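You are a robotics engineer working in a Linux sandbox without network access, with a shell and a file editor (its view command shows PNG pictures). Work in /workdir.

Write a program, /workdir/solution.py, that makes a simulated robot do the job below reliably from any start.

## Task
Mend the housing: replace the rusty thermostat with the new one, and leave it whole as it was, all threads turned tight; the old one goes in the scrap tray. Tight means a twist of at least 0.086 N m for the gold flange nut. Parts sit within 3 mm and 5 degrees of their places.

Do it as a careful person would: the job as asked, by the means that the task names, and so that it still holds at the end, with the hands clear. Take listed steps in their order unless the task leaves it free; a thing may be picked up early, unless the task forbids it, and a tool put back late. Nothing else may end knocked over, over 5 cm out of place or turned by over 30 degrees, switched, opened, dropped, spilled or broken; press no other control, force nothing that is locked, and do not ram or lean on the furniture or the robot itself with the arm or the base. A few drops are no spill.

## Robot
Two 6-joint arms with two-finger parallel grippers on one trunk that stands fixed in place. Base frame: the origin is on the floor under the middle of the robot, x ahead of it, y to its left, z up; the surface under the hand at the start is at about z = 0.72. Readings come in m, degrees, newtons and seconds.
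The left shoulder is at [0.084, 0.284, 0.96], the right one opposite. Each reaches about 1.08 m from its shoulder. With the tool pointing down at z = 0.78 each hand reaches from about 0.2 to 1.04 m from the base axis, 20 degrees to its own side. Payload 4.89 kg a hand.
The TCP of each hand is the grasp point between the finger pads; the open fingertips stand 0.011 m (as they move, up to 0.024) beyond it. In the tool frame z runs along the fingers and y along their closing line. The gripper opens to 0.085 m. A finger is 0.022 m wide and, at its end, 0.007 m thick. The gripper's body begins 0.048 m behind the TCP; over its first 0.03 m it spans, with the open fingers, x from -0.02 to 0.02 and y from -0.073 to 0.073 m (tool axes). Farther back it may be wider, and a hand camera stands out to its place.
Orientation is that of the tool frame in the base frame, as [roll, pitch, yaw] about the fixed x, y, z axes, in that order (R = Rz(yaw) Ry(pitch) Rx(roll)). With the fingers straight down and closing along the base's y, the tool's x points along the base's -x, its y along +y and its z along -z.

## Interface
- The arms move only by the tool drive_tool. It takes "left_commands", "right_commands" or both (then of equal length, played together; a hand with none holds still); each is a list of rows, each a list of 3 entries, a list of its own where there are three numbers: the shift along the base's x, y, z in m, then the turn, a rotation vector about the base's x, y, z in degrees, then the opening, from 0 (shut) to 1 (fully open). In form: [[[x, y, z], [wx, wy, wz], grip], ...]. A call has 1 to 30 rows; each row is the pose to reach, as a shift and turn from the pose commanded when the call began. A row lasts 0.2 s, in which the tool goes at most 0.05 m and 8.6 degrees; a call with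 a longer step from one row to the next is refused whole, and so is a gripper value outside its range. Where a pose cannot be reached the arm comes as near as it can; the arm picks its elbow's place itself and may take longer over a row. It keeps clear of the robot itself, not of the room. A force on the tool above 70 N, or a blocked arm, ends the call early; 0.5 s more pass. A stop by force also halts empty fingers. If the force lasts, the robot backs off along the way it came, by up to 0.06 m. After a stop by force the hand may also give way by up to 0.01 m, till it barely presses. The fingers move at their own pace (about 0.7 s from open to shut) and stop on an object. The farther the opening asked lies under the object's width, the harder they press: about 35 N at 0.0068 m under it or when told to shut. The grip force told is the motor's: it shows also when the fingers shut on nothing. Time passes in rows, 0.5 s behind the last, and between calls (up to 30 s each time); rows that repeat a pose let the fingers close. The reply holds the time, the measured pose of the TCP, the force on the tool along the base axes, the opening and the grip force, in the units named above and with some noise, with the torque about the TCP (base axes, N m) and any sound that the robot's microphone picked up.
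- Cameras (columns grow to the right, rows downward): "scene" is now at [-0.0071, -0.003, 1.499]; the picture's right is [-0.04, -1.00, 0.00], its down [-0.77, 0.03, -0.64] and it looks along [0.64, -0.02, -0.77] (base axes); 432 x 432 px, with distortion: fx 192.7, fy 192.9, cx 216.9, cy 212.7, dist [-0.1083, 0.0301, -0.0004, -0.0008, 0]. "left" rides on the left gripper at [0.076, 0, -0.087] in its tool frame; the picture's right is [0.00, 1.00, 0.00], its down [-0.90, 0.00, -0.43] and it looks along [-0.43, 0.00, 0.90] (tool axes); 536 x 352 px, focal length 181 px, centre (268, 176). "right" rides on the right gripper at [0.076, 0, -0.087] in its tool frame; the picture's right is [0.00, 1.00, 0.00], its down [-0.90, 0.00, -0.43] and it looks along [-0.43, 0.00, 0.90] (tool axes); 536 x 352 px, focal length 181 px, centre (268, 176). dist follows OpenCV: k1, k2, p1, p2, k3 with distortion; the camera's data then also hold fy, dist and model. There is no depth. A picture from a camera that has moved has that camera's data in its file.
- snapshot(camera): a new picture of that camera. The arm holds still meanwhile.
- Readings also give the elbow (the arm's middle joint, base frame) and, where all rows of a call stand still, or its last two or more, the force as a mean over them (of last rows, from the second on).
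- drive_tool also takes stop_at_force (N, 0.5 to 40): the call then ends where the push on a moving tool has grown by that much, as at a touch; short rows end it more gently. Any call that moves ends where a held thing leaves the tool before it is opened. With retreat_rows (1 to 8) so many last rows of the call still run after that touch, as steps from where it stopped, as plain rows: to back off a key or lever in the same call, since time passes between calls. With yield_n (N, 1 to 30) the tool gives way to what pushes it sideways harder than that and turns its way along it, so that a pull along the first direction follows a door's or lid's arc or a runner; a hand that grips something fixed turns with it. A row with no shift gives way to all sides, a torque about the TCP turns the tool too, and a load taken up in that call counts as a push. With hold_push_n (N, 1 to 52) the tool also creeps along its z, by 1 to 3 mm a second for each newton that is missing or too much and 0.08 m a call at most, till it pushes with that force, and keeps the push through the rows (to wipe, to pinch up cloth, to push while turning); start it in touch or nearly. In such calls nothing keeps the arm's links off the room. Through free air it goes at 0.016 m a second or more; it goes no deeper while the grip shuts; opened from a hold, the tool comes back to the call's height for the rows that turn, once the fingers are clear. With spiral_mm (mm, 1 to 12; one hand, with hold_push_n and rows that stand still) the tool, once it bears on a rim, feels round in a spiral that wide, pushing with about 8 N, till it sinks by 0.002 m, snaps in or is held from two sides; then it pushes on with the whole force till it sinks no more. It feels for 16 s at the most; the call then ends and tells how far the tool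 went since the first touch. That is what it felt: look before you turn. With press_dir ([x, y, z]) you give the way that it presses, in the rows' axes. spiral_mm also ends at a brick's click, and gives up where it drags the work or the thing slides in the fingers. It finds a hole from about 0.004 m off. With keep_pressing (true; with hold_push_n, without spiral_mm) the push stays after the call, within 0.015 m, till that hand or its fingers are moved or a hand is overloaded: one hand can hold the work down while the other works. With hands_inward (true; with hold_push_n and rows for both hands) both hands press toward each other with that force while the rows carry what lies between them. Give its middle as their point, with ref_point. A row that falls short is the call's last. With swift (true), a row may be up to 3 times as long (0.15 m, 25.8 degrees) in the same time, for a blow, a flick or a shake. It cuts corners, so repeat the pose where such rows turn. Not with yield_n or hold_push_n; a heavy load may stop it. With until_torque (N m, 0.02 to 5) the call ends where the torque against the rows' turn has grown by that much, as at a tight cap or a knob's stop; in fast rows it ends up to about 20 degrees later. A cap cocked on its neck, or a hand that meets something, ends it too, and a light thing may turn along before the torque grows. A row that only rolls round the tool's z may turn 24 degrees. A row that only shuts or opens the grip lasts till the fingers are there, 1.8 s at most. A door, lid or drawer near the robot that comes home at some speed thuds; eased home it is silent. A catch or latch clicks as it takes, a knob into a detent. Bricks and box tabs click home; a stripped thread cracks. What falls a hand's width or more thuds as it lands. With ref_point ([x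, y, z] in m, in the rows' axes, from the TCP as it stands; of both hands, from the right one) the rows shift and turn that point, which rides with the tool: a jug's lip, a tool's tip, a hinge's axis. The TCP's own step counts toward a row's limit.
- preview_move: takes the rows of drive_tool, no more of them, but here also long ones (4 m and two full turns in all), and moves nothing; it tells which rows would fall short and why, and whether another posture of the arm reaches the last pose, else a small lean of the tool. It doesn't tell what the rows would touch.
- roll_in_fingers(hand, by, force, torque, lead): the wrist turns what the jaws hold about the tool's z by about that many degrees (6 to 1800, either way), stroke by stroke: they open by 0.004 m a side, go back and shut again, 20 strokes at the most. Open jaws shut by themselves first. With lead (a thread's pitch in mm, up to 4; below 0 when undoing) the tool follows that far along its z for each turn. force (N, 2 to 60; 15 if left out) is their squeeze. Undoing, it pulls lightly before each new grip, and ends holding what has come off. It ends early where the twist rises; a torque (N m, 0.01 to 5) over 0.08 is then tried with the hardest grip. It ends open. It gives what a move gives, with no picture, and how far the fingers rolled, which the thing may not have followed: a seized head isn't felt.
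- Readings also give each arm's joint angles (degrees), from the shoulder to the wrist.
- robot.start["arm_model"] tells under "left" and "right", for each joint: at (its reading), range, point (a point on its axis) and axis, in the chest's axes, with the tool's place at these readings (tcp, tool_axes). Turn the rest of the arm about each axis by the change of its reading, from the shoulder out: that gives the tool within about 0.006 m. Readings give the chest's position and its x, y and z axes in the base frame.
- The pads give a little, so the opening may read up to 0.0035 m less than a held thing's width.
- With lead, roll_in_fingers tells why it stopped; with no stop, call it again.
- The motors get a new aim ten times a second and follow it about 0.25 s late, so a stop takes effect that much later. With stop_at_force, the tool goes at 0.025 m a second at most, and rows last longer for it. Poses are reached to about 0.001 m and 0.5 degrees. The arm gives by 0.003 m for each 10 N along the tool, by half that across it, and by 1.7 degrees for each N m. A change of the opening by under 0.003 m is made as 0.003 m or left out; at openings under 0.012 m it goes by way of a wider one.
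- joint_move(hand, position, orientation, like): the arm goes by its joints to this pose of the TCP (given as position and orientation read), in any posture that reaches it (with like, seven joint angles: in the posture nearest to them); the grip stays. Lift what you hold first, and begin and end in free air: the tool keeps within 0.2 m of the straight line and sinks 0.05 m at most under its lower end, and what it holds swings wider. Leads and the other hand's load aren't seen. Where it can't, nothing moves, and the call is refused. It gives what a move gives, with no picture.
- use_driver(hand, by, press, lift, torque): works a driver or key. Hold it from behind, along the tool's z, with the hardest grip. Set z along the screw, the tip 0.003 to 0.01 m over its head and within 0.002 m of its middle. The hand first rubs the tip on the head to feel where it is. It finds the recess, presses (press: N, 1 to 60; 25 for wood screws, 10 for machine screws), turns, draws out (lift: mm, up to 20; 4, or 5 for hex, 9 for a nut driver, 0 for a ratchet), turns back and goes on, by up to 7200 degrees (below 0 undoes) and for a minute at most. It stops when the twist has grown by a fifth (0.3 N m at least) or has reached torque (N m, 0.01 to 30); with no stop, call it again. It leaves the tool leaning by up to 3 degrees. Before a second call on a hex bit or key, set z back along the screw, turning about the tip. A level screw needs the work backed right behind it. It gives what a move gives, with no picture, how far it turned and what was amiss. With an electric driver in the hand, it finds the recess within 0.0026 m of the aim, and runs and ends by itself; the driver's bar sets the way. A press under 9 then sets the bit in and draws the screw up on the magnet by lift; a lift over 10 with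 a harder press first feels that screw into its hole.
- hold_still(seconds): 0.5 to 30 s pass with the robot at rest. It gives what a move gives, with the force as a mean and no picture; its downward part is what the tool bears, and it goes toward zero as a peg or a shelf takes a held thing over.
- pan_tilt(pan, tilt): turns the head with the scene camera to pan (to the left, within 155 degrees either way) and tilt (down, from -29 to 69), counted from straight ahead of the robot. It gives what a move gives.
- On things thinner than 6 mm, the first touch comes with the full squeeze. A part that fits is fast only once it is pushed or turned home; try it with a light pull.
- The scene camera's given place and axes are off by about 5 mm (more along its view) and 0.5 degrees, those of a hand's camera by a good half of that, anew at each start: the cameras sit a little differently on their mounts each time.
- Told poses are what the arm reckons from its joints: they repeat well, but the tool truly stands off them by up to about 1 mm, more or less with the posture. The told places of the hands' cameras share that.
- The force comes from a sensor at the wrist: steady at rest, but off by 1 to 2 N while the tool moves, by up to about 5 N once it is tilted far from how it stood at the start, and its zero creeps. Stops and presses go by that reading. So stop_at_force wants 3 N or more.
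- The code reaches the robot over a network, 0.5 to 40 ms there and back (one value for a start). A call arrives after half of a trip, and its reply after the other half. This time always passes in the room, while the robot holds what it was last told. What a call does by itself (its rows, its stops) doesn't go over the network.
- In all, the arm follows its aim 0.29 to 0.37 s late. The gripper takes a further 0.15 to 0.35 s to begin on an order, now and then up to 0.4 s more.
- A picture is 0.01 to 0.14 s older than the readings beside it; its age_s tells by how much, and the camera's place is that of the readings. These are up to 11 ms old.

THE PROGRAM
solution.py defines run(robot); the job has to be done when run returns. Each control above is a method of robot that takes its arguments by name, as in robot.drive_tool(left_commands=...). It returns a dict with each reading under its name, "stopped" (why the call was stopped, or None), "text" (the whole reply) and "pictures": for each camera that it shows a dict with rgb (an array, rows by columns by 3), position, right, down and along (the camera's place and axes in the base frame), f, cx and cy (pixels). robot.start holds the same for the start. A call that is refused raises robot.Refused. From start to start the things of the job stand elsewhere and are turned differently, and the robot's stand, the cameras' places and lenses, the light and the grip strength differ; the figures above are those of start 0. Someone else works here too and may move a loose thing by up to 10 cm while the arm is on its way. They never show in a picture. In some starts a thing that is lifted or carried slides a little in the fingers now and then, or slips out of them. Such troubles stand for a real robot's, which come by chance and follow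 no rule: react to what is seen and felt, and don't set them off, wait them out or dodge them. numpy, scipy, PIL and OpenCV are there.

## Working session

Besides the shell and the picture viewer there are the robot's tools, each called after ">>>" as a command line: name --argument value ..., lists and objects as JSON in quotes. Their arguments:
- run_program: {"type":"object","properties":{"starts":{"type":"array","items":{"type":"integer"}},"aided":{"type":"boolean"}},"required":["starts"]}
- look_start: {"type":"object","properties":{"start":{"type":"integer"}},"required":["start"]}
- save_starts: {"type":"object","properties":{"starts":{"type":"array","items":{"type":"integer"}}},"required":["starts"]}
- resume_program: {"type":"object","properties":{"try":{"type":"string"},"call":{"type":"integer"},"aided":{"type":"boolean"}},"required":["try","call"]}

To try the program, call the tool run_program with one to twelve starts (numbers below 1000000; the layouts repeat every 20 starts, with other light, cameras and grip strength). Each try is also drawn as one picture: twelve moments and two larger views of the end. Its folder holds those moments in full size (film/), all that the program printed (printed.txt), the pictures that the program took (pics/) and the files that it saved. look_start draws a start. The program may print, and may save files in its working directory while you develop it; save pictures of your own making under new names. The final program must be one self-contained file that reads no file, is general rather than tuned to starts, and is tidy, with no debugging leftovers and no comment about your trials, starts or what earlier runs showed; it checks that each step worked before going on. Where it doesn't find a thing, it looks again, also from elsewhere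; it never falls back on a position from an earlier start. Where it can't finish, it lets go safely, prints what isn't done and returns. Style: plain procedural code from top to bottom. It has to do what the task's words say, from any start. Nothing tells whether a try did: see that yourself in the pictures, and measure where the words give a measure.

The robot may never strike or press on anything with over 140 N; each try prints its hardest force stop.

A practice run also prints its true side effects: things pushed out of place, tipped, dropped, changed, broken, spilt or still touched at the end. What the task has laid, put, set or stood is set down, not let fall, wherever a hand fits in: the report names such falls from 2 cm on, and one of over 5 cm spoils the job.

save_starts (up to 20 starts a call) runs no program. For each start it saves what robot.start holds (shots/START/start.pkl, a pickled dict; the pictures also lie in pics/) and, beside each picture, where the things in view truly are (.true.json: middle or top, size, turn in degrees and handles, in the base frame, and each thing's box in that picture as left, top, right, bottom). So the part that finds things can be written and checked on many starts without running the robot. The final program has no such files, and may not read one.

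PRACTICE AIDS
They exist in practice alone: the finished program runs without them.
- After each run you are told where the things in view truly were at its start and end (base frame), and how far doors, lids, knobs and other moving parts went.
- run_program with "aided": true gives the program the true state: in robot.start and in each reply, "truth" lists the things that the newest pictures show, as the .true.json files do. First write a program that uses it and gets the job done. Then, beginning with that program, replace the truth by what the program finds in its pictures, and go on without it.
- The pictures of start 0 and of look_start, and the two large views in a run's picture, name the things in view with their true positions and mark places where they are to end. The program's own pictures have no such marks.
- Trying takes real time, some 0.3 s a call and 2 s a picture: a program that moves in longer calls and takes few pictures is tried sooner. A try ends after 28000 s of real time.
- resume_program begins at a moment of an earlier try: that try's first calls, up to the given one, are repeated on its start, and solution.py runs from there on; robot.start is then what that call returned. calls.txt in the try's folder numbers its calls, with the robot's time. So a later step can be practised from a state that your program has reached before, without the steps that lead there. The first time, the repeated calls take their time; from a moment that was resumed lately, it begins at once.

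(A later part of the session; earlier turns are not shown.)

View /workdir/runs/018_start119/film.png

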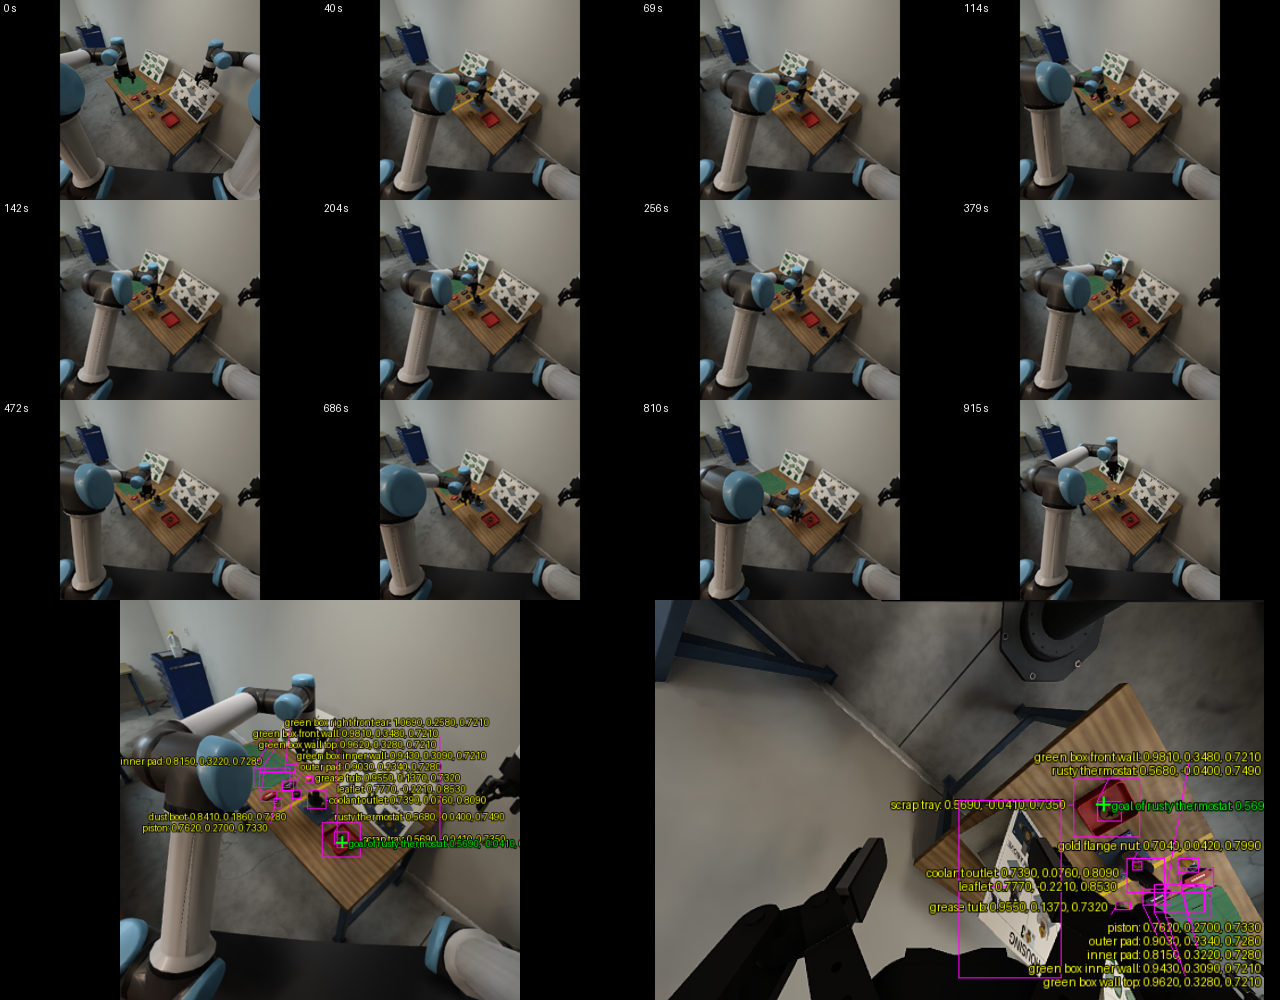

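```bash
cd /workdir && f(){ sed -E 's/STOP stopped in row ([0-9]+) \(left hand\): (.{0,22}).*/STOP \1 \2/; s/handle>//' | cut -c1-150; }; echo == 100; grep "screw_on" runs/017_start100/log.txt | tail -n 52 | grep -v regrip | f; echo == 118;  grep "screw_on" runs/018_start118/log.txt | tail -n 34 | f
```

```text
== 100
#214 t499.1 screw_on>comes_off [0.7744, 0.1126, 0.8263] y-164.7  F [-1.5, 0.4, -1.1] Tz 0.0 w 0.0128 g 20.6  
#216 t507.5 screw_on [0.7741, 0.1124, 0.8251] y-165.0  F [0.5, -0.4, -0.1] Tz 0.03 w 0.0128 g 21.4  
#218 t516.2 screw_on [0.7745, 0.1125, 0.8235] y-165.0  F [-0.1, -0.3, -2.0] Tz -0.01 w 0.0128 g 21.2  
#220 t524.8 screw_on [0.7744, 0.1123, 0.8235] y-164.8  F [0.0, 0.1, 0.2] Tz 0.03 w 0.0128 g 20.2  
#222 t533.2 screw_on [0.7744, 0.1125, 0.8219] y-164.7  F [0.4, -0.4, -1.8] Tz 0.0 w 0.0128 g 20.8  
#224 t541.7 screw_on [0.7744, 0.1124, 0.8221] y-164.9  F [0.1, -0.2, -0.1] Tz 0.03 w 0.0128 g 20.8  
#226 t553.7 screw_on [0.7745, 0.1123, 0.8203] y-164.8  F [0.0, -0.2, 0.0] Tz 0.03 w 0.0128 g 20.4  
#228 t560.4 screw_on [0.7742, 0.1121, 0.8224] y64.9  F [0.7, -0.5, -0.5] Tz -0.13 w 0.0131 g 20.0 STOP 3 the torque grew by the
#229 t561.7 screw_on>tighten [0.7742, 0.1121, 0.8224] y62.8  F [-0.1, -0.8, -0.3] Tz 0.07 w 0.0131 g 20.3  
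#230 t562.7 screw_on>tighten [0.7742, 0.1121, 0.8224] y60.4  F [0.2, -0.3, -0.3] Tz 0.11 w 0.0131 g 21.2  
#231 t563.8 screw_on>tighten [0.7742, 0.1122, 0.8224] y58.1  F [0.5, -0.4, -0.1] Tz 0.14 w 0.0131 g 20.9  
#232 t564.9 screw_on>tighten [0.7742, 0.1122, 0.8224] y56.7  F [0.2, -0.1, 0.0] Tz 0.14 w 0.0134 g 20.8  
#233 t566.0 screw_on>tighten [0.7742, 0.1122, 0.8224] y55.4  F [-0.1, -0.5, 0.2] Tz 0.14 w 0.0134 g 20.3  
#234 t567.0 screw_on>tighten [0.7742, 0.1122, 0.8224] y54.4  F [0.7, -0.6, 0.1] Tz 0.13 w 0.0134 g 20.8  
#235 t568.1 screw_on>tighten [0.7742, 0.1122, 0.8223] y51.9  F [-0.3, 0.4, 0.3] Tz 0.15 w 0.0141 g 20.4  
#236 t569.2 screw_on>tighten [0.7742, 0.1122, 0.8223] y50.5  F [-0.2, -0.2, 0.3] Tz 0.13 w 0.0141 g 20.6  
#237 t570.2 screw_on>tighten [0.7742, 0.1122, 0.8223] y48.1  F [-0.4, 0.3, 0.3] Tz 0.15 w 0.0141 g 20.3  
#238 t571.3 screw_on>tighten [0.7742, 0.1122, 0.8223] y46.8  F [-0.4, -0.3, -0.1] Tz 0.15 w 0.0144 g 20.7  
#239 t572.4 screw_on>tighten [0.7742, 0.1122, 0.8223] y45.9  F [0.4, -0.6, 0.0] Tz 0.1 w 0.0144 g 21.0  
#240 t573.5 screw_on>tighten [0.7742, 0.1122, 0.8223] y43.3  F [0.1, 0.0, -0.6] Tz 0.1 w 0.0144 g 21.0  
#241 t574.5 screw_on>tighten [0.7742, 0.1122, 0.8223] y40.8  F [-0.1, -0.3, -0.5] Tz 0.14 w 0.0147 g 20.8  
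#242 t575.6 screw_on>tighten [0.7742, 0.1122, 0.8223] y39.6  F [0.1, -0.4, -0.7] Tz 0.13 w 0.0147 g 20.7  
#244 t579.6 screw_on [0.7745, 0.1124, 0.8214] y-4.1  F [0.5, -0.3, 0.0] Tz 0.1 w 0.0131 g 20.9 STOP 8 the torque grew by the
#245 t580.9 screw_on>tighten [0.7745, 0.1124, 0.8214] y-6.0  F [-0.3, -0.5, -0.3] Tz 0.15 w 0.0134 g 20.6  
#246 t582.0 screw_on>tighten [0.7745, 0.1124, 0.8214] y-7.3  F [-0.6, 0.1, -0.4] Tz 0.16 w 0.0134 g 20.9  
#247 t583.0 screw_on>tighten [0.7746, 0.1124, 0.8214] y-8.3  F [-0.3, 0.0, -0.3] Tz 0.15 w 0.0134 g 20.8  
#248 t584.1 screw_on>tighten [0.7745, 0.1124, 0.8213] y-9.6  F [0.2, -0.2, -0.2] Tz 0.14 w 0.0141 g 21.3  
#249 t585.2 screw_on>tighten [0.7745, 0.1124, 0.8213] y-10.9  F [0.4, -0.4, -0.1] Tz 0.16 w 0.0141 g 20.5  
#250 t586.2 screw_on>tighten [0.7745, 0.1124, 0.8213] y-11.9  F [-0.4, -0.3, 0.3] Tz 0.15 w 0.0141 g 21.1  
#251 t587.3 screw_on>tighten [0.7745, 0.1123, 0.8213] y-13.2  F [-0.2, -0.3, -0.4] Tz 0.15 w 0.0141 g 20.6  
#252 t588.4 screw_on>tighten [0.7745, 0.1123, 0.8213] y-14.5  F [0.0, -0.5, 0.0] Tz 0.15 w 0.0144 g 21.0  
#253 t589.5 screw_on>tighten [0.7745, 0.1123, 0.8213] y-15.5  F [0.1, -0.6, -0.4] Tz 0.15 w 0.0144 g 20.8  
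#254 t590.5 screw_on>tighten [0.7745, 0.1123, 0.8213] y-17.0  F [-0.1, -0.6, -0.5] Tz 0.11 w 0.0144 g 21.1  
#255 t591.6 screw_on>tighten [0.7745, 0.1123, 0.8213] y-19.3  F [-0.1, -0.1, -0.4] Tz 0.15 w 0.0144 g 21.2  
#256 t592.7 screw_on>tighten [0.7745, 0.1123, 0.8213] y-20.4  F [-0.7, -0.1, -0.2] Tz 0.14 w 0.0144 g 21.4  
#257 t593.7 screw_on>tighten [0.7745, 0.1123, 0.8213] y-21.8  F [0.1, -0.2, -0.4] Tz 0.11 w 0.0147 g 20.8  
#258 t594.8 screw_on>tighten [0.7745, 0.1123, 0.8213] y-24.2  F [0.0, 0.3, -0.1] Tz 0.09 w 0.0147 g 20.6  
#260 t600.2 screw_on [0.7743, 0.1124, 0.8212] y-5.8  F [0.2, -0.3, 0.0] Tz 0.09 w 0.0131 g 20.5 STOP 8 the torque grew by the
#261 t601.5 screw_on>tighten [0.7743, 0.1124, 0.8212] y-7.6  F [0.2, -0.6, 0.0] Tz 0.16 w 0.0134 g 20.8  
#262 t602.6 screw_on>tighten [0.7743, 0.1124, 0.8212] y-8.9  F [-0.7, -0.7, -0.1] Tz 0.15 w 0.0134 g 21.0  
#263 t603.6 screw_on>tighten [0.7743, 0.1124, 0.8212] y-10.3  F [-0.1, -0.4, -0.4] Tz 0.16 w 0.0134 g 20.6  
#264 t604.7 screw_on>tighten [0.7743, 0.1124, 0.8212] y-11.1  F [-0.4, -0.3, -0.2] Tz 0.2 w 0.0134 g 21.3  
#265 t606.4 screw_on [0.7748, 0.1125, 0.8567] y-11.7  F [-0.5, 0.1, -1.2] Tz 0.01 w 0.0221 g 0.0  
== 118
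#220 t520.2 screw_on>regrip [0.7746, 0.1126, 0.8229] y75.2  F [-0.3, -0.1, 0.7] Tz 0.01 w 0.0128 g 22.9  
#221 t524.0 screw_on [0.7747, 0.1127, 0.8217] y-165.0  F [-0.7, -0.6, -1.8] Tz -0.03 w 0.0128 g 23.5  
#222 t529.6 screw_on>regrip [0.7745, 0.1126, 0.8225] y75.2  F [-1.3, -0.5, 3.1] Tz 0.02 w 0.0128 g 23.3  
#223 t532.4 screw_on [0.7747, 0.1128, 0.8216] y-165.1  F [-0.3, -0.5, 0.7] Tz 0.0 w 0.0128 g 22.6  
#224 t537.4 screw_on>regrip [0.7745, 0.1129, 0.821] y75.2  F [-0.9, 0.0, 1.0] Tz 0.01 w 0.0128 g 22.6  
#225 t545.4 screw_on [0.7746, 0.1127, 0.8202] y-164.8  F [-0.2, -1.1, -1.8] Tz 0.0 w 0.0128 g 22.7  
#226 t550.7 screw_on>regrip [0.7747, 0.1122, 0.8223] y75.2  F [-1.2, 0.0, 2.5] Tz 0.03 w 0.0128 g 22.3  
#227 t551.8 screw_on [0.7746, 0.1122, 0.8222] y65.5  F [-0.2, 0.0, 1.3] Tz -0.15 w 0.0132 g 22.5 STOP 3 the torque grew by the
#228 t553.0 screw_on>tighten [0.7746, 0.1122, 0.8222] y63.2  F [-0.1, 0.3, 0.9] Tz 0.06 w 0.0132 g 22.7  
#229 t554.1 screw_on>tighten [0.7746, 0.1122, 0.8222] y60.8  F [-0.7, -0.6, 1.1] Tz 0.14 w 0.0132 g 22.6  
#230 t555.1 screw_on>tighten [0.7746, 0.1123, 0.8222] y59.7  F [-0.7, -0.5, 1.0] Tz 0.14 w 0.0132 g 22.9  
#231 t556.2 screw_on>tighten [0.7746, 0.1123, 0.8222] y58.8  F [-0.8, -0.5, 1.1] Tz 0.16 w 0.0132 g 22.8  
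#232 t557.2 screw_on>tighten [0.7746, 0.1123, 0.8222] y57.5  F [-0.4, 0.1, 1.2] Tz 0.12 w 0.0132 g 23.1  
#233 t558.3 screw_on>tighten [0.7746, 0.1123, 0.8222] y55.1  F [-0.8, 0.0, 0.7] Tz 0.19 w 0.0136 g 22.9  
#234 t559.3 screw_on>tighten [0.7746, 0.1123, 0.8222] y53.8  F [-0.5, -0.1, 0.7] Tz 0.13 w 0.0136 g 23.0  
#235 t560.4 screw_on>tighten [0.7746, 0.1123, 0.8222] y51.3  F [-0.4, 0.4, 1.2] Tz 0.13 w 0.014 g 22.3  
#236 t561.4 screw_on>tighten [0.7746, 0.1123, 0.8222] y48.7  F [-0.8, -0.2, 0.4] Tz 0.15 w 0.014 g 22.4  
#237 t562.5 screw_on>tighten [0.7746, 0.1124, 0.8222] y47.3  F [-1.0, 0.1, 0.2] Tz 0.12 w 0.014 g 22.7  
#238 t563.5 screw_on>tighten [0.7746, 0.1124, 0.8222] y44.9  F [-1.1, -0.8, 0.4] Tz 0.14 w 0.0144 g 22.9  
#239 t564.5 screw_on>tighten [0.7746, 0.1124, 0.8222] y43.9  F [-0.6, -0.5, 0.6] Tz 0.13 w 0.0144 g 23.3  
#240 t565.6 screw_on>tighten [0.7746, 0.1124, 0.8222] y41.3  F [0.4, -0.3, 0.2] Tz 0.07 w 0.0144 g 22.8  
#241 t566.7 screw_on>tighten [0.7746, 0.1124, 0.8221] y38.9  F [-0.6, -0.4, 0.4] Tz 0.08 w 0.0148 g 22.5  
#242 t568.5 screw_on>regrip [0.7746, 0.1124, 0.8221] y38.4  F [-0.7, 0.2, 3.3] Tz 0.01 w 0.0148 g 23.1  
#243 t569.5 screw_on [0.7745, 0.1125, 0.8218] y34.2  F [-0.4, -0.5, 0.6] Tz -0.03 w 0.0148 g 22.6 STOP 3 the torque grew by the
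#244 t570.7 screw_on>tighten [0.7745, 0.1125, 0.8218] y32.2  F [-0.7, -0.5, 0.9] Tz 0.08 w 0.0148 g 23.3  
#245 t571.7 screw_on>tighten [0.7744, 0.1126, 0.8218] y29.6  F [-0.3, -0.2, 0.4] Tz 0.06 w 0.0148 g 22.6  
#246 t572.8 screw_on>tighten [0.7745, 0.1126, 0.8218] y27.3  F [-0.8, 0.2, 0.5] Tz 0.07 w 0.0148 g 22.4  
#247 t573.8 screw_on>tighten [0.7744, 0.1126, 0.8218] y24.6  F [-1.0, -0.1, 1.7] Tz 0.05 w 0.0148 g 22.1  
#248 t574.9 screw_on>tighten [0.7744, 0.1126, 0.8218] y22.2  F [-1.1, 0.0, 0.7] Tz -0.03 w 0.0148 g 22.5  
#249 t576.7 screw_on>regrip [0.7744, 0.1126, 0.8218] y22.2  F [-1.2, 0.0, 0.5] Tz -0.03 w 0.0148 g 22.4  
#250 t578.2 screw_on [0.7745, 0.1127, 0.8217] y-3.2  F [-0.2, -0.5, 0.2] Tz 0.05 w 0.0132 g 22.7 STOP 5 the torque grew by the
#251 t579.5 screw_on>tighten [0.7745, 0.1127, 0.8217] y-5.0  F [-0.7, -0.2, 0.7] Tz 0.16 w 0.0132 g 22.1  
#252 t580.5 screw_on>tighten [0.7745, 0.1127, 0.8217] y-6.3  F [-0.3, -0.3, 0.8] Tz 0.19 w 0.0136 g 22.6  
#253 t582.2 screw_on [0.7741, 0.1129, 0.8564] y-6.4  F [-0.2, -1.1, 0.0] Tz -0.01 w 0.0228 g 0.0  
```

```bash
cd /workdir && f(){ sed -E 's/STOP stopped in row ([0-9]+) \(left hand\): (.{0,22}).*/STOP \1 \2/; s/handle>//' | cut -c1-150; }; for s in 113 120; do echo == $s; grep "touch>lower\|check_hold \|sits_at \|= locate\|fetch>shut_on\|END" runs/018_start$s/log.txt | f | tail -n 36; done; echo == 114; grep "touch>lower\|= locate\|fetch>shut_on" runs/018_start114/log.txt | f | tail -n 10
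```

```text
== 113
   = check_hold  True
   = check_hold  True
   = check_hold  True
   = locate new thermostat [0.5034 0.1476 0.7205] y54.0 t0.0 az0
#119 t283.4 fetch>shut_on [0.5036, 0.1476, 0.7871] y-36.1  F [0.1, -0.1, 0.6] Tz 0.03 w 0.0141 g 36.6  
   = check_hold  True
#122 t292.9 fit>seat>touch>lower [0.6337, 0.0415, 0.8173] y14.6  F [-0.3, 0.1, -0.9] Tz 0.03 w 0.0141 g 36.8 STOP 20 force; the commanded p
   = check_hold  True
#125 t295.8 fit>seat>touch>lower [0.6345, 0.042, 0.818] y14.6  F [0.4, -0.1, -0.8] Tz 0.02 w 0.0141 g 37.1 STOP 3 force; the commanded p
   = check_hold  True
#128 t298.8 fit>seat>touch>lower [0.633, 0.0423, 0.8166] y14.6  F [-0.7, -0.5, -0.3] Tz 0.02 w 0.0141 g 36.6 STOP 3 force; the commanded p
   = check_hold  True
#131 t301.9 fit>seat>touch>lower [0.6326, 0.0426, 0.8148] y14.6  F [0.9, 0.0, 1.1] Tz 0.03 w 0.0141 g 37.0 STOP 3 force; the commanded p
   = sits_at new thermostat True
   = check_hold  True
   = locate outlet [ 0.393  -0.2097  0.7205] y44.8 t0.0 az0
#200 t484.8 fetch>shut_on [0.3926, -0.2101, 0.7757] y-45.2  F [0.1, 0.5, 0.8] Tz 0.03 w 0.0328 g 36.6  
   = check_hold  True
#204 t494.4 fit>seat>touch>lower [0.6326, 0.041, 0.8356] y-45.2  F [0.3, 0.1, 0.8] Tz 0.04 w 0.0328 g 36.6 STOP 12 force; the commanded p
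   = sits_at outlet True
   = locate first nut [0.4897 0.0666 0.7205] y45.0 t0.0 az0
#221 t519.1 fetch>shut_on [0.4899, 0.0672, 0.7482] y-45.2  F [-0.4, -0.1, 0.9] Tz 0.02 w 0.0128 g 36.9  
   = check_hold  True
#224 t524.9 screw_on>seat>touch>lower [0.5988, 0.0056, 0.8297] y-45.3  F [0.1, -1.8, 0.8] Tz 0.03 w 0.0128 g 36.4 STOP 6 force; the commanded p
   = locate second nut [0.5768 0.1709 0.7205] y44.7 t0.0 az0
#264 t634.3 fetch>shut_on [0.5769, 0.1708, 0.7473] y-45.1  F [-0.8, 0.0, 0.1] Tz 0.04 w 0.0128 g 36.9  
   = check_hold  True
#267 t640.1 screw_on>seat>touch>lower [0.6687, 0.0771, 0.8289] y-45.1  F [-0.2, -0.1, 1.4] Tz 0.05 w 0.0128 g 37.1 STOP 6 force; the commanded p
END {'mount': array([-0.2476,  5.607 ,  1.4827, -0.1866, -0.0766, -0.0644]), 'bench': np.float64(0.7205), 'studs': {'first nut': array([0.5977, 0.0065
== 120
#119 t288.0 fetch>shut_on [0.6926, 0.1931, 0.7871] y-68.1  F [0.4, 0.4, 0.6] Tz 0.01 w 0.014 g 35.8  
   = check_hold  True
#122 t297.4 fit>seat>touch>lower [0.7395, 0.0772, 0.8169] y14.8  F [0.7, 0.5, -1.0] Tz 0.0 w 0.014 g 35.7 STOP 20 force; the commanded p
   = check_hold  True
#125 t300.3 fit>seat>touch>lower [0.7402, 0.0769, 0.8181] y14.8  F [0.1, -0.4, 0.0] Tz 0.02 w 0.014 g 35.5 STOP 3 force; the commanded p
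   = check_hold  True
#128 t303.3 fit>seat>touch>lower [0.7395, 0.0779, 0.817] y14.8  F [0.2, -0.5, 0.0] Tz 0.01 w 0.014 g 35.2 STOP 3 force; the commanded p
   = check_hold  True
#131 t306.3 fit>seat>touch>lower [0.7387, 0.0775, 0.8164] y14.8  F [0.2, 0.0, 0.9] Tz 0.0 w 0.014 g 36.1 STOP 3 force; the commanded p
   = check_hold  True
#134 t309.2 fit>seat>touch>lower [0.7387, 0.0764, 0.8166] y14.8  F [0.9, 0.2, -0.5] Tz 0.01 w 0.014 g 35.4 STOP 3 force; the commanded p
   = check_hold  True
#137 t312.2 fit>seat>touch>lower [0.7402, 0.0756, 0.8181] y14.8  F [0.6, 0.0, -0.1] Tz 0.0 w 0.014 g 35.5 STOP 3 force; the commanded p
   = check_hold  True
#140 t315.2 fit>seat>touch>lower [0.741, 0.0764, 0.8177] y14.8  F [0.2, 0.1, 0.4] Tz 0.02 w 0.014 g 36.8 STOP 3 force; the commanded p
   = check_hold  True
#143 t318.1 fit>seat>touch>lower [0.7408, 0.0793, 0.8183] y14.8  F [0.7, -0.7, -0.2] Tz 0.01 w 0.014 g 35.6 STOP 3 force; the commanded p
   = check_hold  True
#146 t321.1 fit>seat>touch>lower [0.739, 0.079, 0.8181] y14.8  F [0.9, -0.4, 0.3] Tz 0.0 w 0.014 g 36.4 STOP 4 force; the commanded p
   = check_hold  True
#149 t324.2 fit>seat>touch>lower [0.7378, 0.077, 0.8146] y14.9  F [3.3, 0.1, -0.8] Tz 0.03 w 0.014 g 35.8 STOP 3 force; the commanded p
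   = sits_at new thermostat True
   = locate outlet [0.5999 0.1339 0.7201] y45.0 t0.0 az0
#165 t347.3 fetch>shut_on [0.6002, 0.1336, 0.7758] y-45.1  F [1.0, 0.0, 0.0] Tz -0.01 w 0.0328 g 36.2  
   = check_hold  True
#169 t355.0 fit>seat>touch>lower [0.7398, 0.0766, 0.8357] y-45.1  F [0.8, 0.0, 0.7] Tz 0.03 w 0.0328 g 34.8 STOP 12 force; the commanded p
   = sits_at outlet True
   = locate first nut [ 0.6457 -0.042   0.7201] y44.9 t0.0 az0
#185 t379.2 fetch>shut_on [0.6462, -0.0423, 0.7471] y-45.2  F [0.2, 0.4, 0.9] Tz 0.02 w 0.0128 g 35.4  
   = check_hold  True
#188 t384.9 screw_on>seat>touch>lower [0.7043, 0.0414, 0.8284] y-45.2  F [0.4, 0.3, 0.7] Tz 0.0 w 0.0128 g 35.6 STOP 6 force; the commanded p
   = locate second nut [0.6058 0.0261 0.7201] y45.2 t0.0 az0
#228 t496.0 fetch>shut_on [0.6059, 0.0257, 0.7469] y-44.9  F [0.2, -0.1, 0.6] Tz 0.02 w 0.0128 g 35.1  
   = check_hold  True
#231 t503.0 screw_on>seat>touch>lower [0.775, 0.1121, 0.8285] y-44.9  F [-0.5, 0.4, 1.4] Tz 0.0 w 0.0128 g 35.7 STOP 6 force; the commanded p
END {'mount': array([-1.551 ,  1.4702, -3.8418, -0.0879,  0.2581, -0.0454]), 'bench': np.float64(0.7201), 'studs': {'first nut': array([0.7041, 0.0415
== 114
#146 t334.4 fit>seat>touch>lower [0.7034, 0.1118, 0.8347] y-45.0  F [0.6, -0.3, 1.8] Tz 0.02 w 0.0328 g 30.0 STOP 12 force; the commanded p
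   = locate first nut [0.5607 0.095  0.7196] y44.7 t0.0 az0
#162 t357.8 fetch>shut_on [0.5601, 0.0946, 0.7467] y-45.1  F [1.0, -0.5, -0.8] Tz -0.01 w 0.0127 g 30.0  
#165 t363.2 screw_on>seat>touch>lower [0.6682, 0.0768, 0.8305] y-45.1  F [0.9, 0.5, -0.8] Tz -0.03 w 0.0127 g 30.1 STOP 6 force; the commanded p
#169 t366.9 screw_on>seat>touch>lower [0.6695, 0.0774, 0.832] y-45.1  F [-0.7, -1.3, 0.4] Tz -0.01 w 0.0127 g 29.9 STOP 3 force; the commanded p
#172 t370.0 screw_on>seat>touch>lower [0.6682, 0.0778, 0.831] y-45.1  F [0.2, -0.8, 0.1] Tz -0.02 w 0.0127 g 29.4 STOP 4 force; the commanded p
#175 t373.1 screw_on>seat>touch>lower [0.6679, 0.0774, 0.8284] y-45.1  F [0.4, -0.2, 0.3] Tz 0.0 w 0.0127 g 29.4 STOP 4 force; the commanded p
   = locate second nut [0.5838 0.0419 0.7196] y14.6 t0.0 az0
#215 t478.9 fetch>shut_on [0.5841, 0.0418, 0.7469] y-15.5  F [0.4, 0.0, -0.2] Tz 0.0 w 0.0127 g 29.7  
#218 t486.3 screw_on>seat>touch>lower [0.739, 0.1476, 0.8285] y-44.9  F [0.2, -0.2, 0.4] Tz -0.01 w 0.0127 g 29.7 STOP 6 force; the commanded p
```

```bash
cd /workdir; ls; ls dev; cat dev/build.sh; wc -l dev/p*.py; ls runs | tail -30
```

```text
dev
pics
runs
shots
solution.py
start0
summ.py
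b1.py
build.sh
cases.py
common.py
drops.py
drops2.py
e1.py
e2.py
e3.py
e4.py
e5.py
e6.py
extra.py
f1.py
f2.py
f3.py
f4.py
f5.py
g1.py
g2.py
g3.py
g4.py
g5.py
inhand.py
lib.py
m1.py
m2.py
mkresume.py
mont.py
old
old2
old3
p1_head.py
p2_see.py
p3_move.py
p4_job.py
stats.py
story.py
t1.py
t10.py
t11.py
t12.py
t13.py
t14.py
t2.py
t3.py
t4.py
t5.py
t6.py
t7.py
t8.py
t9.py
tail.py
vis0.py
#!/bin/bash
cd /workdir
cat dev/p1_head.py dev/p2_see.py dev/p3_move.py dev/p4_job.py > solution.py
if [ "$1" != final ]; then
  echo; [ -n "$2" ] && cat $2 >> solution.py
  echo 'TRACE = ["spot_housing", "spot_tray", "free_spot", "recognise", "locate", "sightings", "plan_pick", "stands_free", "check_hold", "sits_at", "touch_down"]' >> solution.py
  cat dev/tail.py >> solution.py
fi
python3 -c "import ast;ast.parse(open('solution.py').read())" && wc -l solution.py
  150 dev/p1_head.py
  391 dev/p2_see.py
  128 dev/p3_move.py
  712 dev/p4_job.py
 1381 total
016_start45
016_start46
016_start47
016_start48
016_start49
016_start50
017_start100
017_start101
017_start102
017_start103
017_start104
017_start105
017_start106
017_start107
017_start108
017_start109
017_start110
017_start111
018_start109
018_start112
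018_start113
018_start114
018_start115
018_start116
018_start117
018_start118
018_start119
018_start120
018_start121
018_start122
```

```bash
cd /workdir; cat dev/p1_head.py; cat dev/p3_move.py
```

```text
"""Replace the rusty thermostat in the housing with the new one.

The left hand does the work and its camera finds everything. Lengths are in metres and
angles in degrees; the shapes of the parts are given in millimetres. A pose is a pair of a
position and a rotation matrix, and a part's origin is the middle of its underside.
"""
import cv2
import numpy as np
from scipy.optimize import least_squares
from scipy.spatial.transform import Rotation

UP = np.array([0.0, 0.0, 1.0])
BENCH_HEIGHT = 0.72
FULL_OPENING = 0.085
FAST_ROLL = 23.99
WRIST_MIDDLE = -25.0
LEANS = np.arange(-40, 41, 10)
RIGHT_PARK = np.array([0.40, -0.42, 1.12])
TRAVEL_HEIGHT = 0.16
CARRY_HEIGHT = 0.100

STUD_OFFSET = 0.050
FLANGE_HEIGHT = 0.060
NUT_SEAT_HEIGHT = 0.074
THERMOSTAT_SEAT_HEIGHT = 0.028
PITCH = 0.00125
THREAD_LENGTH = 0.0072
NUT_RELEASE = 0.022
TIGHT = 0.14
NUTS = (("first nut", -1), ("second nut", 1))
STEPS = ("take the first nut off", "take the second nut off", "take the outlet off",
         "put the old thermostat in the tray", "put the new thermostat in", "put the outlet on",
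         "turn the first nut tight", "turn the second nut tight")

state = {}


class Unfinished(Exception):
    """A step could not be done."""


class Astray(Exception):
    """A part has slipped from the fingers, or doesn't stand where and as it should."""


# ---------------------------------------------------------------- geometry and shapes

def spin(yaw):
    return Rotation.from_euler("z", yaw, degrees=True).as_matrix()


def turn(vector):
    return Rotation.from_rotvec(vector, degrees=True).as_matrix()


def turn_between(start, end):
    return Rotation.from_matrix(end @ start.T).as_rotvec(degrees=True)


def heading(yaw):
    return spin(yaw)[:, 0]


def wrap(angle, period=360.0):
    return (angle + period / 2) % period - period / 2


def yaw_of(rotation):
    return np.degrees(np.arctan2(rotation[1, 0] - rotation[0, 1], rotation[0, 0] + rotation[1, 1]))


def tilt_of(rotation):
    return np.degrees(np.arccos(np.clip(rotation[2, 2], -1, 1)))


def place(pose, points):
    return np.asarray(points) @ pose[1].T + pose[0]


def at_height(point, z):
    return np.array([point[0], point[1], z])


def gap(a, b):
    return float(np.hypot(a[0] - b[0], a[1] - b[1]))


def ring(radius, z, x=0.0, sides=32):
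    a = (np.arange(sides) + 0.5) * 2 * np.pi / sides
    return np.c_[x + radius * np.cos(a), radius * np.sin(a), np.full(sides, z)] / 1000


def drum(radius, low, high, x=0.0, sides=32):
    return np.r_[ring(radius, low, x, sides), ring(radius, high, x, sides)]


def block(xs, ys, zs):
    return np.array([[x, y, z] for x in xs for y in ys for z in zs]) / 1000


# A layer is a colour that stands out, the convex pieces that have it, and those that hide it.
# A paint gives each convex piece or face of a part with its material.
OUTLET_PIECES = [drum(33.7, 0, 7), np.r_[drum(29, 0, 7), drum(4.5, 0, 7, -50), drum(4.5, 0, 7, 50)],
                 drum(10.8, 0, 14, -50), drum(10.8, 0, 14, 50), drum(15, 7, 54),
                 np.r_[drum(16.6, 54, 56), ring(15.7, 58)]]
OUTLET = [("dark", OUTLET_PIECES, [])]
OUTLET_PAINT = [("grey", piece) for piece in OUTLET_PIECES]

COLLAR, HEXAGON, HOLE = drum(8.5, 0.5, 2, sides=24), drum(7.5, 2, 11, sides=6), ring(3.7, 11.1, sides=24)
NUT = [("gold", [COLLAR, HEXAGON], []), ("shade", [HOLE], [])]
NUT_PAINT = ([("speck", COLLAR), ("speck", HEXAGON[6:]), ("dark", HOLE), ("dark", ring(3.7, 0.5))]
             + [("speck", HEXAGON[[i, (i + 1) % 6, i + 6, (i + 1) % 6 + 6]]) for i in range(6)])

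STRUT_TOP = 42
PIN, SPRING = drum(6.5, 31, 50.7), drum(14, 0, 28)
DISC, RIM = ring(23.8, 31, sides=48), drum(26.2, 29, 31, sides=48)
THERMOSTAT = [("light", [DISC], [PIN]), ("dark", [RIM], [PIN, SPRING]), ("copper", [PIN], [])]
NEW_PAINT = [("brass", PIN), ("brass", DISC), ("dark", RIM), ("steel", SPRING)]
OLD_PAINT = [("rust", PIN), ("rust", RIM), ("rust", SPRING)]

PLATE = block((-79.6, 79.6), (-54.7, 54.7), (5.7,))
TOWER = [drum(36, 0, 70), block((-63, 63), (-14, 14), (45, 88)), drum(19, 60, 120)]
ROUND_NUTS = [drum(r, 74 + low, 74 + high, x) for x in (-50, 50) for r, low, high in ((9, 0, 2), (7.4, 2, 11))]
HOUSING = [("cool", [PLATE], TOWER), ("gold", ROUND_NUTS, [drum(17, 70, 118)])]

# Points on top of what the hand has to keep clear of: the housing, the leaflet behind it, the tray.
HOUSING_TOPS = np.concatenate([ring(36, 60), ring(28, 60), block((-14, 0, 14), (-40, -50, -62), (50,)),
                               ring(8, 48, 45) @ spin(-45), ring(8, 48, 60) @ spin(-45)]
                              + [ring(r, z, x) for x in (-50, 50) for r, z in ((12, 60), (4, 88))])
LEAFLET_TOPS = np.concatenate([block(range(-400, 401, 20), (-100 - back,), (min(2.6 * back, 265),))
                               for back in range(10, 300, 20)])
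TRAY_TOPS = np.concatenate([block(range(-60, 61, 6), (56, 60), (30,)) @ spin(yaw) for yaw in (0, 90, 180, 270)])


def finger_reach(opening):
    """How far the fingertips stand beyond the TCP."""
    return np.interp(opening, [0.02, 0.04, 0.06, FULL_OPENING], [0.024, 0.0225, 0.019, 0.011])


def fingertips(opening):
    return block((-11, 11), (-500 * opening, 500 * opening), (-1000 * finger_reach(opening),))


def hand_balls(opening):
    """Balls (x, y, z, radius) that cover the fingers, their links, the camera and the wrist."""
    half, tip = 500 * opening, -1000 * finger_reach(opening)
    side = [(x, half + 4, tip + z, 5.5) for x in (-6, 6) for z in (5, 15, 25, 35)]
    side += [(0, half + 14, tip + 48, 17), (0, 6 + half / 2, 45, 21), (0, 42 + half / 4, 58, 22)]
    body = [(-80, 0, 105, 32), (0, 0, 85, 42), (0, 0, 130, 45), (0, 0, 185, 55), (0, 0, 242, 70)]
    return np.r_[side, np.multiply(side, [1, -1, 1, 1]), body] / 1000


# ---------------------------------------------------------------- moving the hand

def hand(side="left"):
    """A hand's measured pose; its rotation is none with the fingers down and the camera behind."""
    reply = state["reply"]
    tool = Rotation.from_euler("xyz", reply[side + "_orientation"], degrees=True).as_matrix()
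    return np.array(reply[side + "_position"], float), tool @ np.diag([-1.0, 1.0, -1.0])


def width():
    return state["reply"]["left_grip_width"]


def wrist_yaw(rotation):
    return WRIST_MIDDLE + wrap(yaw_of(rotation) - WRIST_MIDDLE)


def drive(rows, **options):
    """Play rows of (position, rotation, opening). Returns why the robot stopped early, if it did."""
    for first in range(0, len(rows), 30):
        position, rotation, _ = state["aim"]
        batch = rows[first:first + 30]
        commands = [[(row[0] - position).tolist(), turn_between(rotation, row[1]).tolist(),
                     float(np.clip(row[2] / FULL_OPENING, 0, 1))] for row in batch]
        state["reply"] = state["robot"].drive_tool(left_commands=commands, **options)
        stopped = state["reply"]["stopped"]
        state["aim"] = batch[-1]
        if stopped and "stop_at_force" in options and gap(hand()[0], batch[-1][0]) < 0.002:
            state["aim"] = (at_height(batch[-1][0], hand()[0][2]),) + batch[-1][1:]
        elif stopped:
            state["aim"] = hand() + batch[-1][2:]
        if state["held"] and (width() < 0.001 or "left the tool" in (stopped or "")):
            state["places"][state["held"]], state["held"] = held_pose(), None
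            raise Astray
        if stopped:
            return stopped
    return None


def rows_to(start, position=None, rotation=None, opening=None, step=0.04, roll=FAST_ROLL):
    """Rows from a row on: the fingers move first, then the wrist rolls, then the hand goes straight."""
    position = start[0] if position is None else np.asarray(position, float)
    rotation = start[1] if rotation is None else rotation
    opening = start[2] if opening is None else opening
    rows = [(start[0], start[1], opening)] if opening != start[2] else []
    yaws = wrist_yaw(start[1]), wrist_yaw(rotation)
    leans = start[1] @ spin(-yaws[0]), rotation @ spin(-yaws[1])
    if abs(yaws[1] - yaws[0]) > 1:
        count = int(np.ceil(abs(yaws[1] - yaws[0]) / roll))
        rows += [(start[0], leans[0] @ spin(yaw), opening) for yaw in np.linspace(*yaws, count + 1)[1:]]
    tipping = turn_between(*leans)
    count = int(np.ceil(max(np.linalg.norm(position - start[0]) / step, np.linalg.norm(tipping) / 7.5) - 1e-6))
    for share in np.linspace(0, 1, max(count, 0 if rows else 1) + 1)[1:]:
        tipped = turn(share * tipping) @ leans[0] @ spin(yaws[1])
        rows.append((start[0] + share * (position - start[0]), tipped, opening))
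    return rows


def move(position=None, rotation=None, opening=None, step=0.04, roll=FAST_ROLL, wait=0, **options):
    rows = rows_to(state["aim"], position, rotation, opening, step, roll)
    return drive(rows + rows[-1:] * wait, **options)


def settle():
    """In free air: go on to the pose that was asked for, if the hand is farther off than its play."""
    position, rotation, opening = state["aim"]
    for _ in range(3):
        now = hand()
        if np.linalg.norm(now[0] - position) < 0.0011 and np.linalg.norm(turn_between(now[1], rotation)) < 0.63:
            return
        state["aim"] = (now[0] + 0.25 * np.clip(position - now[0], -0.001, 0.001), now[1], opening)
        move(position, rotation)
    if np.linalg.norm(hand()[0] - position) > 0.006:
        raise Unfinished(f"the hand could not get to {np.round(position, 3)}")


def travel(position, rotation, height=None, opening=None, via=()):
    """Rise to a safe height, go across, and come down ready to stop at a touch."""
    start, step = state["aim"], 0.02 if state["held"] else 0.04
    height = state["bench"] + TRAVEL_HEIGHT if height is None else height
    rows = rows_to(start, at_height(start[0], height), step=step) if start[0][2] < height - 0.002 else [start]
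    for point in list(via) + [position]:
        rows += rows_to(rows[-1], at_height(point, max(height, position[2])), rotation, opening, step)
    if drive(rows):
        raise Unfinished("the hand met something on its way")
    settle()
    if position[2] < height - 0.001 and lower(position[2], 8.0):
        move(hand()[0] + 0.01 * UP)


def lower(z, force=4.0):
    """Go straight down to a height, or till the hand touches. Returns whether it touched."""
    return bool(move(at_height(state["aim"][0], z), step=0.004, stop_at_force=force))


def held_pose():
    return place(hand(), state["hold"][0]), hand()[1] @ state["hold"][1]


def hand_for(pose):
    """The hand's pose that brings the held part to a pose."""
    rotation = pose[1] @ state["hold"][1].T
    return pose[0] - rotation @ state["hold"][0], rotation


def let_go(opening):
    state["places"][state["held"]], state["held"] = held_pose(), None
    move(opening=opening)


def look():
    picture = state["robot"].snapshot(camera="left")["pictures"]["left"]
    if state["wood"] is None:
        state["wood"] = wood_colour(picture["rgb"])
    return None if state["wood"] is None else make_view(picture, width())


def look_from(position, yaw, height=None):
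    travel(position, spin(yaw), height)
    return look()


def park_right_hand():
    shift = RIGHT_PARK - hand("right")[0]
    shares = np.linspace(0, 1, int(np.linalg.norm(shift) / 0.04) + 2)[1:31]
    state["reply"] = state["robot"].drive_tool(right_commands=[[(shift * s).tolist(), [0, 0, 0], 1] for s in shares])
```

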